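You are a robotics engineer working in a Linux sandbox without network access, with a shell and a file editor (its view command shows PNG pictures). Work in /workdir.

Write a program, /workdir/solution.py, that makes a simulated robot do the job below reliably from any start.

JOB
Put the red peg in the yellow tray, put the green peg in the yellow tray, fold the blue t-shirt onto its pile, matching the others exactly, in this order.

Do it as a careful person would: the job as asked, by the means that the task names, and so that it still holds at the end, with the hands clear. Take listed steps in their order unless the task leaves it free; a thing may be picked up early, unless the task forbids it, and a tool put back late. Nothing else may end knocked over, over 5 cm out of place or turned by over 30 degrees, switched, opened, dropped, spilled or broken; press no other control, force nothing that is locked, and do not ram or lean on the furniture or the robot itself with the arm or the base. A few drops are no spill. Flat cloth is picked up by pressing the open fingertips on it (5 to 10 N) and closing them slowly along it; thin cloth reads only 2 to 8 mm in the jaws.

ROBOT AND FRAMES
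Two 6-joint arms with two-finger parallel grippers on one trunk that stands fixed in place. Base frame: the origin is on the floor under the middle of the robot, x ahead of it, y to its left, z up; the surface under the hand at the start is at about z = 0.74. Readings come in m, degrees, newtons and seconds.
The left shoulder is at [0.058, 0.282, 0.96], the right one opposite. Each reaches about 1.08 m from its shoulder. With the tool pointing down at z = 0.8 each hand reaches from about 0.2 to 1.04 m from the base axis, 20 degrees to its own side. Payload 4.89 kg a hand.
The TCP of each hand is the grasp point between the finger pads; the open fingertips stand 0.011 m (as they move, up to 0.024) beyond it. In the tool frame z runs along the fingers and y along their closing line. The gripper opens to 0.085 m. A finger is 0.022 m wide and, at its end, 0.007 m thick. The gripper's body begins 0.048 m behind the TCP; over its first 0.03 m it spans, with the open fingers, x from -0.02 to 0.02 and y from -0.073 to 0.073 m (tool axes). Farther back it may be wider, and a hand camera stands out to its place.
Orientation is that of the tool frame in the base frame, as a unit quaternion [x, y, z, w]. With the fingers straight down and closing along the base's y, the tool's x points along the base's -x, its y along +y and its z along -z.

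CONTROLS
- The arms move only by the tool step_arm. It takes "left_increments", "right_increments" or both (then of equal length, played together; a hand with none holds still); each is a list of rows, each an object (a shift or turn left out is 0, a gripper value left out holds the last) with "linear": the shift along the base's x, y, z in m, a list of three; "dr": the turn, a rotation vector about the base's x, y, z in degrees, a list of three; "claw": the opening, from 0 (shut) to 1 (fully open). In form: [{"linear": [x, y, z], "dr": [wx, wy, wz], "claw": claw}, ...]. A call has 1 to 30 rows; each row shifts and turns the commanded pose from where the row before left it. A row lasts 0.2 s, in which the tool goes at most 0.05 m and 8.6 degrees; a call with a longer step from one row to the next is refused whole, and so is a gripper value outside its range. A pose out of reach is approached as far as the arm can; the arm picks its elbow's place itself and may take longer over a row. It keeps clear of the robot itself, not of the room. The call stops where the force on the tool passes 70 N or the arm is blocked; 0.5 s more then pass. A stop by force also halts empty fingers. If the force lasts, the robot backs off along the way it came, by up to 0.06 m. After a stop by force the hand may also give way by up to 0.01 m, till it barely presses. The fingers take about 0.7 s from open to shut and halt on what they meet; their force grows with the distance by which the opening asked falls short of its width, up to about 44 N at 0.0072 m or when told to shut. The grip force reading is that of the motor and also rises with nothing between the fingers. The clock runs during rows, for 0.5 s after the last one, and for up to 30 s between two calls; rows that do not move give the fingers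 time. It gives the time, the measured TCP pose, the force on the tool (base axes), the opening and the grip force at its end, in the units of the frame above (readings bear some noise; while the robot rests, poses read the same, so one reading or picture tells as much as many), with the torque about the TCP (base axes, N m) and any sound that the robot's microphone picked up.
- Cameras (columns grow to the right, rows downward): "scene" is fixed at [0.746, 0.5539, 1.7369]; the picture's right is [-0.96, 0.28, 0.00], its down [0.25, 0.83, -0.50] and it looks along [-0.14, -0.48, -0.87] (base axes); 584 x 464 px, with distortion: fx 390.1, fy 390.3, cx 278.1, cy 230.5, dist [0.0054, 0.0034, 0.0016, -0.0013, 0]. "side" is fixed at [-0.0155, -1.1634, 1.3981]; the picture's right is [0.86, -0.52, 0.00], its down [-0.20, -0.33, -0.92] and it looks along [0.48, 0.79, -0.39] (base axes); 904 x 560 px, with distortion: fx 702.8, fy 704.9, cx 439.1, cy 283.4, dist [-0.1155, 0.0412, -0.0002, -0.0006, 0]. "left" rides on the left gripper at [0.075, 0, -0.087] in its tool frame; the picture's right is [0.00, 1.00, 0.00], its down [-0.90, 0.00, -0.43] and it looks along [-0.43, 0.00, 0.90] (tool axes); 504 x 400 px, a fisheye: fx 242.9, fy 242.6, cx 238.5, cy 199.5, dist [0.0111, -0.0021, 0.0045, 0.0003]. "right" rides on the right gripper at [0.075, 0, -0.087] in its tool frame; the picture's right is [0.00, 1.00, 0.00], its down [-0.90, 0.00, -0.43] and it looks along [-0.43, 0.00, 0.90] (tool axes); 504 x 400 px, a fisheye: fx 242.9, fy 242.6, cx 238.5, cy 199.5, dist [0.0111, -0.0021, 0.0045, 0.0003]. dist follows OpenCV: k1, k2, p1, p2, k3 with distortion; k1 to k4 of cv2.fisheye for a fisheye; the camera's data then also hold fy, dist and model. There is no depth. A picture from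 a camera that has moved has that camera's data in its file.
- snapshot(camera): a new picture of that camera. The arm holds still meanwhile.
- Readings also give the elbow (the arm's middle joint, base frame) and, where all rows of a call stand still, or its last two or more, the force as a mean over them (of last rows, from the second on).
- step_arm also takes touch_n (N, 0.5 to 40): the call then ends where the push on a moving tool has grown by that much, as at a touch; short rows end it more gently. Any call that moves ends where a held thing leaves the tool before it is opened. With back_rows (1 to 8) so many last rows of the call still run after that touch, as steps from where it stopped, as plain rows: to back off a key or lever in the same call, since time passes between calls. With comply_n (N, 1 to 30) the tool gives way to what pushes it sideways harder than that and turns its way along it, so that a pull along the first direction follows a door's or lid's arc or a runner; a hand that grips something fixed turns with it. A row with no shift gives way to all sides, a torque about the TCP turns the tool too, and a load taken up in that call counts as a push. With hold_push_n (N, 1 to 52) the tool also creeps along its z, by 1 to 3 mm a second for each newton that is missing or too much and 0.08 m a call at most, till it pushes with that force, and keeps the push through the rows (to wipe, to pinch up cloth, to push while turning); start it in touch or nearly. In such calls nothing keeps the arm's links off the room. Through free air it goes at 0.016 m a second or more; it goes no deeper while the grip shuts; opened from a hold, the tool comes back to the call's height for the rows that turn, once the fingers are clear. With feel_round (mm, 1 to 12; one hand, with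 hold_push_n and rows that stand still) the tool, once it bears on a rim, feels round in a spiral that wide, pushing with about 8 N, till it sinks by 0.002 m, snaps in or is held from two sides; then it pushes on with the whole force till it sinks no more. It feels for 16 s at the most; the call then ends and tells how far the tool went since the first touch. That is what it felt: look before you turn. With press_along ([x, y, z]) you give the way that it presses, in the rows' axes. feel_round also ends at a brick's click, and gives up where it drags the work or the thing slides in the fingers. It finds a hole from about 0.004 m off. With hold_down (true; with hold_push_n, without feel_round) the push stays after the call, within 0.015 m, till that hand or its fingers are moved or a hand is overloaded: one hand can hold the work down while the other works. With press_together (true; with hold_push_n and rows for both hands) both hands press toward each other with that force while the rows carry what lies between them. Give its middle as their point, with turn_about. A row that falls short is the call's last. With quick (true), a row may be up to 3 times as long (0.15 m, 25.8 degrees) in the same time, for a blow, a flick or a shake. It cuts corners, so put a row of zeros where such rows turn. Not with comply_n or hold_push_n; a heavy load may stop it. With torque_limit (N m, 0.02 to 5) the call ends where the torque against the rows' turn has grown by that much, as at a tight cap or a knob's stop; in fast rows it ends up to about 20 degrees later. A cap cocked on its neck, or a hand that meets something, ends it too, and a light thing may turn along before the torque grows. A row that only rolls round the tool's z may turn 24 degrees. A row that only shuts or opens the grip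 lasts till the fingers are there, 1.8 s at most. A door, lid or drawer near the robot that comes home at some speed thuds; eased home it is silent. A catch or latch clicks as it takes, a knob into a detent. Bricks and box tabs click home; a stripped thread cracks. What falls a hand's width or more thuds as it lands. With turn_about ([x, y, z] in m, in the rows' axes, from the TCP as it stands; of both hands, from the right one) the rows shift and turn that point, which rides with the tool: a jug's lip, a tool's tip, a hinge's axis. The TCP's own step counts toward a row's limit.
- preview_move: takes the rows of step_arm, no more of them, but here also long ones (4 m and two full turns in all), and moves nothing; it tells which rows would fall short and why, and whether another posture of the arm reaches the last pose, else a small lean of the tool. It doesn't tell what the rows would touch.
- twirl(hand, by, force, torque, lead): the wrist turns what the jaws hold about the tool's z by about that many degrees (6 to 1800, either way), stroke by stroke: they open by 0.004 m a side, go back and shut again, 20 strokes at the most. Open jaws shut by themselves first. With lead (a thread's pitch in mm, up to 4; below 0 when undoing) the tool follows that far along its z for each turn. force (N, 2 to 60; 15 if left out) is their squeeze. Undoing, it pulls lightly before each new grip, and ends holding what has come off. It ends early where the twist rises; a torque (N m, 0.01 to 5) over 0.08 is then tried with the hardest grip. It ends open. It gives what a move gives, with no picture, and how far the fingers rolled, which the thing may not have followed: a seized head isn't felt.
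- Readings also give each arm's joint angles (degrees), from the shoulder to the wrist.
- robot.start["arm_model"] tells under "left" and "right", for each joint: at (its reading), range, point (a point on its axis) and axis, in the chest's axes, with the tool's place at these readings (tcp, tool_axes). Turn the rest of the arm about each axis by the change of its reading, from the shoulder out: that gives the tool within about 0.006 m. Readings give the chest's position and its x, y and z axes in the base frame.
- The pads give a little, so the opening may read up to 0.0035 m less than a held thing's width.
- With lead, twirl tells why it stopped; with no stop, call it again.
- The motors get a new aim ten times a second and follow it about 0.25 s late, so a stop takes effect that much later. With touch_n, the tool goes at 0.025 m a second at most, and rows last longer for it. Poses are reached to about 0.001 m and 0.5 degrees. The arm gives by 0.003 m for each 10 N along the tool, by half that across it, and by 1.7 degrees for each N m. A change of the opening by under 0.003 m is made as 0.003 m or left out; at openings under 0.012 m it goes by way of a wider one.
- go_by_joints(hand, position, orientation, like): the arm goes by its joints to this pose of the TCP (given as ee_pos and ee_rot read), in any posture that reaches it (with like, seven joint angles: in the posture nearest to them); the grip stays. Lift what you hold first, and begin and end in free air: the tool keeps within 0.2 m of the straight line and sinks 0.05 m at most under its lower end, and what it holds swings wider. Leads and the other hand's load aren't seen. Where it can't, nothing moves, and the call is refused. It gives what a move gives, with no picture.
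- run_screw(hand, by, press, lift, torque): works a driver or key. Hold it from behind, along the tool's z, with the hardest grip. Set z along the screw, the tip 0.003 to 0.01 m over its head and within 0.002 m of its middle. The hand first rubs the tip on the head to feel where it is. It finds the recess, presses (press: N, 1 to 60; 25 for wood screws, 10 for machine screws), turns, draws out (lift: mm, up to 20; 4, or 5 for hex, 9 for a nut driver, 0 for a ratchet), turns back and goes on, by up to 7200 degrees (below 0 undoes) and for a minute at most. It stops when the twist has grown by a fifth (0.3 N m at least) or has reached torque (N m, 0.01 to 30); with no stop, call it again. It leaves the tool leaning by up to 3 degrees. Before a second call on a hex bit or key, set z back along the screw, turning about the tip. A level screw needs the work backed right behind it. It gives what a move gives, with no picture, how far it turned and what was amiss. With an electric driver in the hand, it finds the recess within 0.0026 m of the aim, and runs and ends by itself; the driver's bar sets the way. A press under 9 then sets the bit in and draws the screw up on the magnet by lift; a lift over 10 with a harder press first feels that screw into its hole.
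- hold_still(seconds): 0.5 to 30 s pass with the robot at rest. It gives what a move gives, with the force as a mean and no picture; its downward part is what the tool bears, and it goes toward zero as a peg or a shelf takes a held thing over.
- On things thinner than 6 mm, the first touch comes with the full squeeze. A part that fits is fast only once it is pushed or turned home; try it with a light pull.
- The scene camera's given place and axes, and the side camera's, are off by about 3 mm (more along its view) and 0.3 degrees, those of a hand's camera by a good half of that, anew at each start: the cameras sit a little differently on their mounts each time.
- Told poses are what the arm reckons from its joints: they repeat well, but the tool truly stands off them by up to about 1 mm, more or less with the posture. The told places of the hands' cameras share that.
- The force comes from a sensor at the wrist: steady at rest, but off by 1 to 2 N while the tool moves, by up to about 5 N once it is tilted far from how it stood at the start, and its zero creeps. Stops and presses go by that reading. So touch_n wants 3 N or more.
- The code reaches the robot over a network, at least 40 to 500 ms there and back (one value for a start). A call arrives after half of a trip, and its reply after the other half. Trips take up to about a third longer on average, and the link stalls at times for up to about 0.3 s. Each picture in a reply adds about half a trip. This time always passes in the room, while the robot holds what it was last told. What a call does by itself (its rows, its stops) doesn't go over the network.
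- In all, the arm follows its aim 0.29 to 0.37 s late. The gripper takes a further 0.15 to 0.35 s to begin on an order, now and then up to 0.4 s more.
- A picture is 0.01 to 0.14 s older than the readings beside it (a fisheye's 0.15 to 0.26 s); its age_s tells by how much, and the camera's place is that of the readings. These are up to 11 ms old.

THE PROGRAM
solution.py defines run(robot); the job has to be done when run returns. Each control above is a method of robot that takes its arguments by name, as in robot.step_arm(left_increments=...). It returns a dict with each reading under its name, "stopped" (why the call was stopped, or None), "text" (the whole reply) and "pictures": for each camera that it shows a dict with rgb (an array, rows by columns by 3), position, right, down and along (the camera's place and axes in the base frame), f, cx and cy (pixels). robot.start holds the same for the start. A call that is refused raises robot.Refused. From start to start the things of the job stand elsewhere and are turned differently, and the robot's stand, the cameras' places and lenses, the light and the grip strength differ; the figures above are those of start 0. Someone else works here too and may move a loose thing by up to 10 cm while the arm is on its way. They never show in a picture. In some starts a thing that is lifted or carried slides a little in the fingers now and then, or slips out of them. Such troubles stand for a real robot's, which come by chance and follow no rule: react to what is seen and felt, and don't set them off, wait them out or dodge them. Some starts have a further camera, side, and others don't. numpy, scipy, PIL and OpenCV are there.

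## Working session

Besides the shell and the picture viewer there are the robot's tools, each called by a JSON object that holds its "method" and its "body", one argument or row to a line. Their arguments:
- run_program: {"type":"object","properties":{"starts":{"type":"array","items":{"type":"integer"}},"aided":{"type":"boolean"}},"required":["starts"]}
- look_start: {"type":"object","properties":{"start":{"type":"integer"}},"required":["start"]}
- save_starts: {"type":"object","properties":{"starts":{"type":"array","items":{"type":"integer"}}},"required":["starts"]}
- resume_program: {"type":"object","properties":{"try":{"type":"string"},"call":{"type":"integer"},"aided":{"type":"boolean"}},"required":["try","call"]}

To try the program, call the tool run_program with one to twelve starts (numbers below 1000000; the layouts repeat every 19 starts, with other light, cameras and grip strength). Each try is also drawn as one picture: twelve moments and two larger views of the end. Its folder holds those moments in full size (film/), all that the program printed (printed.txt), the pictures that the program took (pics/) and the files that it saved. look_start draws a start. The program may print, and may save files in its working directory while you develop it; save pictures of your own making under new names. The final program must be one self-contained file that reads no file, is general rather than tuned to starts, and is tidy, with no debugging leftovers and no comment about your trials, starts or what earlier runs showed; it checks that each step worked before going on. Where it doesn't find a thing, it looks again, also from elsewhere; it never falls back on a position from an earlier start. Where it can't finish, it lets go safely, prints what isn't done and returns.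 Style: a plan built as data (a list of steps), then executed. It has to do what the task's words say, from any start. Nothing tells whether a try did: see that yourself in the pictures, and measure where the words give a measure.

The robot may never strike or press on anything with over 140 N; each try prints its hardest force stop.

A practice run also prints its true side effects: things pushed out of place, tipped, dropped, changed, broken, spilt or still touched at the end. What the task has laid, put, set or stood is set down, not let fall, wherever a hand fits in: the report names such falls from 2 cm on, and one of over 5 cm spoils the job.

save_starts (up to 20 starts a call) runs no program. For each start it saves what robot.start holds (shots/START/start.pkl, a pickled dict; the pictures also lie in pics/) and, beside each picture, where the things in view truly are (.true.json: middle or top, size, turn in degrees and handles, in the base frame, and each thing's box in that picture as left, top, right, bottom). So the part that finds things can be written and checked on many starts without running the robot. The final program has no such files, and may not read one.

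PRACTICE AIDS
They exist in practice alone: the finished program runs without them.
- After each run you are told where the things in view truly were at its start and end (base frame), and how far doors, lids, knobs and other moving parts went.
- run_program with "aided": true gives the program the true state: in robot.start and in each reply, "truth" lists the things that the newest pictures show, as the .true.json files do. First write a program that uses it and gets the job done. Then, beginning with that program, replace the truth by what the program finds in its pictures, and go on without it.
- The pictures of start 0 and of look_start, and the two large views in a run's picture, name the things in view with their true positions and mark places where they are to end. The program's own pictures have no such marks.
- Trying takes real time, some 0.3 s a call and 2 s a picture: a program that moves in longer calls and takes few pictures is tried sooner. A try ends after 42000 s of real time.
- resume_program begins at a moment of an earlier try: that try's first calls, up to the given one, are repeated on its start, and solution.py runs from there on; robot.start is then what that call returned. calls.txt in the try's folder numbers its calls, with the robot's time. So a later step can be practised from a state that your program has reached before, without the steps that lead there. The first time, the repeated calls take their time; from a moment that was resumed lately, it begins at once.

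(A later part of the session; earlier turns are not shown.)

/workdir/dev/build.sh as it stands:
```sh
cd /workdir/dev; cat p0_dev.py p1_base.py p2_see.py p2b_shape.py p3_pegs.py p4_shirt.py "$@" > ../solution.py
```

```bash
cd /workdir; cat dev/p3_pegs.py; cat dev/dry.py; cat dev/air.sh; cat dev/show.py; cat dev/vv.py
```

```text
# ---------------------------------------------------------------- the workplace

class Job:
    """The arms and what is known of the workplace."""

    def __init__(self, robot):
        self.arms = Arms(robot)
        self.table = self.pile = self.tray = None
        self.pictures = []


def hover(hand, point, z, yaw, opening=None):
    pos = at(point, z)
    return Aim(pos, leaned(hand, pos, yaw), opening)


def overview(job, shift=(0.0, 0.0)):
    """Raise both open hands over the table and take a picture with each."""
    job.arms.move({hand: [hover(hand, np.add(spot, shift), 1.33, 0.0, 1.0)]
                   for hand, spot in zip(HANDS, ((0.57, 0.25), (0.57, -0.33)))})
    job.pictures = [job.arms.picture(hand) for hand in HANDS]
    return Top(job.pictures, TABLE + 0.005)


def search(job, what, finder):
    """What the finder makes of an overview, taken from further places if it finds nothing."""
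    for shift in ((0.0, 0.0), (0.08, -0.12), (-0.08, 0.08)):
        found = finder(overview(job, shift))
        if found is not None:
            return found
    raise Unfinished("cannot see " + what)


def survey(job):
    def workplace(top):
        found = (find_table(top), find_tray(Top(job.pictures, TABLE + TRAY_RIM / 2)),
                 find_pile(Top(job.pictures, PILE_TOP - 0.012)))
        return found if all(found) else None

    job.table, job.tray, job.pile = search(job, "the table with the tray and the pile", workplace)
    log("survey", np.round(job.table, 3), job.tray, job.pile)  # dev


# ---------------------------------------------------------------- the pegs

PEG_MIDDLE = 0.009
TRAY_FLOOR, TRAY_RIM = 0.004, 0.03
PILE_TOP = TABLE + 0.039
PEG_OPENING = 0.046
OVER_TABLE, OVER_RIM, OVER_CLOTH = 0.028, 0.043, 0.075  # heights at which a peg is carried


def peg_grip(point, floor, yaw, lean):
    """The tool pose that holds a peg lying on the floor at point, along the heading yaw."""
    rot = tool(yaw, lean, yaw)
    tilt = np.radians(abs(lean))
    z = floor + 0.003 + TIPS * np.cos(tilt) + 0.011 * np.sin(tilt)
    return at(point - 0.015 * rot.apply([0, 0, 1])[:2], z), rot


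def peg_lean(hand, point, yaw, leans=(0, 10, -10, 20, -20)):
    """The least lean along the peg with which the hand can take it and lift it, or None."""
    for lean in leans:
        pos, rot = peg_grip(point, TABLE, yaw, lean)
        if reaches(hand, pos + [0, 0, 0.03], rot):
            return lean
    return None


def aim_at_peg(job, hand, colour, peg):
    """Bring the open hand over the peg until a close look finds it where it was expected."""
    for _ in range(4):
        job.arms.go(hand, hover(hand, peg.origin, TABLE + 0.17, peg.heading, 1.0))
        top = Top.around([job.arms.picture(hand)], TABLE + PEG_MIDDLE, peg.origin, 0.17)
        seen = find_peg(top, colour, job.table)
        log("   peg", colour, peg, "->", seen)  # dev
        if seen is None:
            break
        if length(seen.origin - peg.origin) < 0.02 and abs(wrap(seen.heading - peg.heading, 180)) < 20:
            return Box(seen.origin, peg.heading + wrap(seen.heading - peg.heading, 180), seen.size), top
        peg = seen
    return None, None


def free_grip(top, peg, colour):
    """How far from the peg's middle to grip it so that the fingers meet nothing else."""
    others = top.colour["blue"] | top.colour["green" if colour == "red" else "red"]
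    along, across = np.abs(peg.local(top.xy[others])[:, 1]) < PEG_OPENING / 2 + 0.009, peg.local(top.xy[others])[:, 0]
    offsets = sorted(np.linspace(-0.036, 0.036, 13), key=abs)
    return min(offsets, key=lambda offset: max(20, np.sum(along & (np.abs(across - offset) < 0.012))))


def draw_peg_near(job, hand, peg):
    """Press the shut fingertips on a peg that lies too far away to be gripped, and draw it toward the arm."""
    arms = job.arms
    aim = hold(hand, at(peg.origin, TABLE + PEG_MIDDLE), 90 if hand == "left" else -90)
    arms.go(hand, Aim(aim.pos + [0, 0, 0.04], aim.rot, 0.0))
    arms.go(hand, Aim(aim.pos), touch_n=4)
    near = arms.pos[hand] + at(0.14 * way(heading_of(arm_base(hand) - aim.pos)), 0)
    arms.go(hand, Aim(near), Aim(near + [0, 0, 0.1]), step=0.025)


def take_peg(job, hand, colour, peg):
    """Grip the peg. Gives the heading and lean of the grip, or None if the peg is not held."""
    arms = job.arms
    peg, top = aim_at_peg(job, hand, colour, peg)
    lean = peg and peg_lean(hand, peg.origin, peg.heading)
    if lean is None:
        if peg:
            draw_peg_near(job, hand, peg)
        return None
    offset = free_grip(top, peg, colour)
    pos, rot = peg_grip(peg.point(offset), TABLE, peg.heading, lean)
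    arms.go(hand, Aim(pos + [0, 0, 0.045], rot, claw(PEG_OPENING)))
    arms.go(hand, Aim(pos), touch_n=5)
    arms.go(hand, Aim(claw=0.0))
    held = holds_peg(job, hand)
    if held and abs(offset) < 0.015:
        return peg.heading, lean
    if held:
        arms.go(hand, Aim(arms.pos[hand] + np.append(np.sign(offset) * 0.07 * way(peg.heading), 0.001)), step=0.02)
    let_go(job, hand, PEG_OPENING)
    return None


def let_go(job, hand, opening):
    arms = job.arms
    arms.go(hand, Aim(claw=claw(opening)))
    back = arms.pos[hand] - 0.06 * arms.rot[hand].apply([0, 0, 1])
    arms.go(hand, Aim(back), hover(hand, back, TABLE + 0.19, 0.0, 1.0))


def holds_peg(job, hand):
    return 0.008 < job.arms.width(hand) < 0.03 and "left the tool" not in (job.arms.reading["stopped"] or "")


def carry_peg(job, hand, point, yaw, lean, height):
    """Carry the held peg this high over the table to point. True if it is still held."""
    arms = job.arms
    pos, rot = peg_grip(point, TABLE + height, yaw, lean)
    arms.go(hand, Aim(at(arms.pos[hand], pos[2])), Aim(pos, rot), step=0.03)
    return holds_peg(job, hand)


def put_peg_down(job, hand, point, floor, yaw, lean, height):
    """Carry the peg to point and set it on the floor there, unless it slips out on the way."""
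    if holds_peg(job, hand) and carry_peg(job, hand, point, yaw, lean, height):
        pos, rot = peg_grip(point, floor, yaw, lean)
        job.arms.go(hand, Aim(pos - [0, 0, 0.002], rot), touch_n=4)
    let_go(job, hand, job.arms.width(hand) + 0.012)


def crosses(top, clearance, start, end):
    """Whether the straight way from start to end comes close to cloth."""
    line = np.linspace(start[:2], end[:2], 30)
    return top.sample(clearance, line).min() < 0.04


def hand_over_spot(job, top, colour, peg, lean):
    """A bare spot that both hands reach, with the heading in which the peg is to lie there."""
    to_cloth = top.distance_to(top.cloth)
    taken = top.cloth | top.colour["yellow"] | top.colour["green" if colour == "red" else "red"]
    room = top.distance_to(taken)
    spots = []
    for x in np.arange(job.table.near + 0.06, job.table.far - 0.12, 0.025):
        for y in np.arange(-0.2, job.table.left - 0.22, 0.025):
            spot = np.array([x, y])
            if top.sample(room, spot) < 0.07:
                continue
            yaw = heading_of(at(spot, 0) - arm_base("right"))
            next_lean = peg_lean("right", spot, yaw)
            if next_lean is not None and peg_lean("left", spot, yaw, [lean]) is not None:
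                detours = crosses(top, to_cloth, peg, spot) + 2 * crosses(top, to_cloth, spot, job.tray.origin)
                spots.append((detours + 0.01 * abs(next_lean) + length(spot - job.tray.origin), x, y, yaw))
    if not spots:
        raise Unfinished("there is no bare spot to pass the peg on")
    _, x, y, yaw = min(spots)
    return np.array([x, y]), yaw


def pass_peg_on(job, top, colour, lean):
    """The left hand lays its peg where the right hand reaches it."""
    start = job.arms.pos["left"]
    spot, yaw = hand_over_spot(job, top, colour, start, lean)
    log("   spot", spot, yaw)  # dev
    height = OVER_CLOTH if crosses(top, top.distance_to(top.cloth), start, spot) else OVER_TABLE
    put_peg_down(job, "left", spot, TABLE, yaw, lean, height)


def tray_in_place(job, lean):
    """Hold the peg just past the tray and look whether the tray still stands where it was seen."""
    pos = peg_grip(job.tray.origin + [0.065, 0.0], TABLE + OVER_RIM, 0.0, lean)[0]
    job.arms.go("right", Aim(pos, leaned("right", pos, 0.0, lean)), step=0.03)
    top = Top.around([job.arms.picture("right")], TABLE + TRAY_RIM - 0.005, job.tray.origin, 0.25, 0.002)
    parts = top.patches(top.colour["yellow"] & ~top.cloth, 0.003)
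    log("   tray", job.tray, "->", [(Box.tightest(top.xy[p]), job.tray.holds(top.xy[p], 0.012).mean()) for p in parts])  # dev
    return bool(parts) and job.tray.holds(top.xy[parts[0]], 0.012).mean() > 0.9


def lay_peg_in_tray(job, top, colour, yaw, lean):
    """The right hand lays its peg in the free half of the tray, or back again if the tray has gone."""
    place, floor = job.arms.pos["right"][:2], TABLE
    beside = job.tray.origin + [0.02, 0.14]
    height = OVER_CLOTH if crosses(top, top.distance_to(top.cloth), place, beside) else OVER_RIM
    if carry_peg(job, "right", beside, 0.0, lean, height) and tray_in_place(job, lean):
        other = find_peg(top, "green" if colour == "red" else "red", job.table)
        halves = [job.tray.point(side * 0.024) for side in (-1, 1)]
        place = max(halves, key=lambda half: length(half - other.origin) if other else 0)
        floor, height, yaw = TABLE + TRAY_FLOOR, OVER_RIM, wrap(job.tray.heading + 90, 180)
    put_peg_down(job, "right", place, floor, yaw, lean, height)


def put_peg_in_tray(job, colour):
    def peg_and_tray(top):
        found = top, find_peg(top, colour, job.table), find_tray(Top(job.pictures, TABLE + TRAY_RIM / 2))
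        return found if all(found) else None

    for _ in range(9):
        top, peg, job.tray = search(job, f"the {colour} peg and the tray", peg_and_tray)
        if job.tray.holds([peg.point(end * 0.025) for end in (-1, 1)]).all():
            return
        hand = "left" if peg_lean("right", peg.origin, peg.heading) is None else "right"
        grip = take_peg(job, hand, colour, peg)
        if grip and hand == "left":
            pass_peg_on(job, top, colour, grip[1])
        elif grip:
            lay_peg_in_tray(job, top, colour, *grip)
    raise Unfinished(f"the {colour} peg would not go into the tray")


"""dry run: a fake robot that only integrates the rows and checks reach"""
import sys, pickle, json, numpy as np, importlib.util, os
from scipy.spatial.transform import Rotation as Rot
src=open('/workdir/solution.py').read(); os.chdir('/workdir/tmp'); G={'DRY':True}; exec(src,G); K={'np':np}; exec(open('/workdir/dev/kin.py').read(),K); G.update(joints=K['joints'],clearance=K['clearance']); sys.path.insert(0,'/workdir/dev'); from geo import load; import glob
NOISE=float(os.environ.get('NOISE',0))
class Fake:
    class Refused(Exception): pass
    def __init__(s,k):
        s.start=pickle.load(open(f'/workdir/shots/{k}/start.pkl','rb')); tr={}
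        for c in ('scene','side','left','right'):
            for t in json.load(open(f'/workdir/shots/{k}/pics/000_{c}.true.json'))['things']: tr[(t['name'],t.get('centre',[0])[-1])]=t
        s.start['truth']=list(tr.values()); s.s=dict(s.start); s.n=0; s.k=k; s.YL=[t for t in s.start['truth'] if t['name']=='peg tray'][0]['top'][1]+1.19
    def step_arm(s,**kw):
        r=dict(s.s); k=3 if kw.get('quick') else 1; H=('left','right')
        p={h:np.array(r[h+'_ee_pos']) for h in H}; q={h:Rot.from_quat(r[h+'_ee_rot']) for h in H}
        n=max(len(kw.get(h+'_increments',[])) for h in H); J={h:[] for h in H}; U={h:0 for h in H}; C=[]
        for i in range(n):
            for h in H:
                row=kw[h+'_increments'][i] if h+'_increments' in kw else {}
                l=np.array(row.get('linear',[0,0,0])); d=np.array(row.get('dr',[0,0,0]))
                assert np.linalg.norm(l)<=0.05*k+1e-9 and np.linalg.norm(d)<=8.6*k+1e-9,(l,d)
                p[h]=p[h]+l; q[h]=Rot.from_rotvec(np.radians(d))*q[h]; j,u=G['joints'](h,p[h],q[h]); U[h]=max(U[h],u); J[h].append(j)
            C.append(G['clearance']((p['left'],q['left']),(p['right'],q['right'])))
        msg=''
        for h in H:
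            r[h+'_ee_pos']=p[h].tolist(); r[h+'_ee_rot']=q[h].as_quat().tolist()
            j=np.array(J[h]); j[:,5]=np.unwrap(j[:,5],period=360); lo=np.array([-170,-95,2,-66,15,-172]); hi=np.array([170,112,162,273,165,172])
            if U[h]>0.996 or (j<lo).any() or (j>hi).any(): msg+=f' {h} use {U[h]:.2f} {j.min(0).round()} {j.max(0).round()}'
        c=min(C,key=lambda c:c[0]); y=max(c[2] for c in C)
        if c[0]<0.04: msg+=f' clear {c[0]:.3f} {int(c[1][0]),int(c[1][1])}'
        if y>s.YL-0.02: msg+=f' wall {y-s.YL:.3f}'
        r['text']=''; r['stopped']=None; r['t']+=0.2*n+0.7; s.n+=1
        if msg: print('  call',s.n,G['DEV'].get('stage'),sys._getframe(2).f_code.co_name,sys._getframe(3).f_lineno,msg)
        s.s=r; return r
    def snapshot(s,camera):
        s.s['t']+=0.15; s.n+=1; f=sorted(glob.glob(f'/workdir/runs/003_start{s.k}/pics/00[23]_{camera}.png'))
        return dict(s.s,pictures={camera:load(f[0])}) if f else dict(s.s,pictures=s.start['pictures'])
    def hold_still(s,seconds): s.s['t']+=seconds; s.n+=1; return s.s
import cv2
def thing(job,name): return [t for t in job.arms.robot.start['truth'] if t['name']==name]
def DRY_SURVEY(job):
    T=thing(job,'peg tray')[0]['top']; job.table=G['Table'](T[0]-.48,T[0]+.27,T[1]+1.19,T[1]-.41); G['overview'](job)
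    job.pile=G['Box']((T[0]-.265,([t['centre'][1] for t in thing(job,'folded blue t-shirt')]+[T[1]])[0]),2,(.35,.275))
def DRY_TOP(job,poly=None):
    top=G['Top']([],.74); st=G['DEV']['stage']; X0=job.table.near; Fr=G['Frame']; U=G['UPPER_OUTLINE']
    def shirt(fr,left,right,hem=.654):
        half=np.vstack([U,[(-.24,.225),(-.654,.235)]]); P=np.vstack([half*[1,-1],half[::-1]]); 
        Q=[]
        for a,b in zip(P,np.roll(P,-1,0)): Q+=list(np.linspace(a,b,20))
        Q=np.array(Q); Q[:,1]=Q[:,1].clip(-right,left); Q[:,0]=Q[:,0].clip(-hem,1); return fr.origin+Q@fr.axes
    Y=G['neck_y'](job); x3=max(X0+.025,.39)+.138; H=90+NOISE
    if poly is None:
        if st=='spread_shirt':
            sh=thing(job,'blue t-shirt')[0]; N=np.array(sh['neck'][:2]); poly=shirt(Fr(N,G['heading_of'](np.array(sh['own_corners'][3][:2])-N)-109.7),1,.19,.33)
        elif st=='fold_first_side': poly=shirt(Fr((max(X0,.37)+.2,Y),H),.215,1)
        elif st=='fold_second_side': poly=shirt(Fr((x3,Y),H),.14,1)
        elif st=='fold_in_half': poly=shirt(Fr((x3,Y),H),.14,.14)
        else:
            f=Fr(job.strip.origin,job.strip.heading); poly=[f.point(-.06,-.14),f.point(-.06,.14),f.point(.293,.14),f.point(.293,-.14)]
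    m=np.zeros(top.seen.shape,np.uint8); cv2.fillPoly(m,[np.round((np.array(poly)-top.low)/top.cell).astype('i4')[:,::-1]],1); top.cloth=m>0; return top
G.update(DRY_SURVEY=DRY_SURVEY,DRY_TOP=DRY_TOP)
for k in sys.argv[1:]:
    f=Fake(int(k)); print('start',k); G['run'](f); print('  t',round(f.s['t'],1))
# air.sh exp : builds a solution that makes all shirt moves 8 cm above the table on made-up outlines
cd /workdir/dev
python3 - "$1" <<'P'
import sys
d=open('dry.py').read(); top=d[d.index('def thing('):d.index('def DRY_SURVEY')]+d[d.index('def DRY_TOP'):d.index('G.update(DRY_SURVEY')]
open('/workdir/tmp/air.py','w').write(open(sys.argv[1]).read()+'\nDRY=1\nG=globals()\n'+top+'''
def peek(*a): pass
def DRY_SURVEY(job):
    global TABLE, PILE_TOP, NOISE
    survey(job); TABLE+=.08; PILE_TOP+=.08
    NOISE=(int(job.arms.robot.start['left_ee_pos'][0]*1e4)%3-1)*4
    job.arms.picture=lambda c: job.pictures[0]
''')
P
sh build.sh ../tmp/air.py
from vv import *
import sys
run=sys.argv[1]; S_=[int(a) for a in sys.argv[2:]]
ims=[]
for s in S_:
    sn=snaps(run,s,'lay_on_pile')
    r=[n for n,c in sn if c=='right']
    ims.append(T(run,s,r[-1]) if r else np.zeros((540,540,3),'u1'))
grid_of(ims,3,540)
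ims=[]
for s in S_:
    ims+=stage_tops(run,s,('fold_first_side','fold_second_side','fold_in_half','lay_on_pile'),x=(0.32,1.1),y=(-0.35,0.55))
grid_of(ims,4,400,'/tmp/b.png')
import sys; sys.path.insert(0,'/workdir/dev')
from stages import *
def P(r,s,n): return glob.glob(f'/workdir/runs/{r}_start{s}/pics/{n:03d}_*.png')[0]
def M(r,s,a): return mosaic([P(r,s,a),P(r,s,a+1)],(0.25,1.15),(-0.35,0.55),0.002)
def pile(r,s):
    for l in open(f'/workdir/runs/{r}_start{s}/log.txt'):
        if l.startswith('survey'): return [float(v) for v in re.findall(r'Box\(\[(.*?)\]',l)[1].split(',')]
def T(r,s,a,z=0.8,w=0.27):
    x,y=pile(r,s); return ortho(load(P(r,s,a)),z,(x-w,x+w),(y-w,y+w),0.001)
def B(r,s,a): return ortho(load(P(r,s,a)),0.765,(0.33,0.87),(-0.38,0.16),0.001)
def S(r,s,a,c=None,w=170):
    p=load(P(r,s,a))
    if c is None: c=(*pile(r,s),0.82)
    u,v=project(p,np.array(c)); im=cv2.copyMakeBorder(cv2.imread(P(r,s,a)),400,400,400,400,0)
    return im[int(v)+400-w:int(v)+400+w,int(u)+400-w:int(u)+400+w]
def snaps(r,s,stage):
    """(number, camera) of the pictures taken in a stage"""
    on=False; calls=[]; allc=[]
    for l in open(f'/workdir/runs/{r}_start{s}/log.txt'):
        if l.startswith('STAGE'): on=l.split()[1]==stage
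        m=re.match(r'(\d+) snap (\w+)',l)
        if m: allc.append((on,m.group(2)))
    ps=[p for p in pics(f'/workdir/runs/{r}_start{s}') if p[0]>0]
    ps=ps[len(ps)-len(allc):]
    return [(p[0],p[1]) for p,(o,c) in zip(ps,allc) if o]
def grid_of(ims,cols,w=500,out='/tmp/a.png'):
    import os
    if os.path.exists(out): os.remove(out)
    sheet(out,ims,cols,w)
def stage_tops(r,s,stages=('fold_first_side','fold_second_side','fold_in_half'),x=(0.28,1.05),y=(-0.35,0.55)):
    out=[]
    for st in stages:
        sn=snaps(r,s,st)
        out.append(mosaic([P(r,s,sn[0][0]),P(r,s,sn[1][0])],x,y,0.0015) if len(sn)>1 else np.zeros((513,600,3),'u1'))
    return out
```

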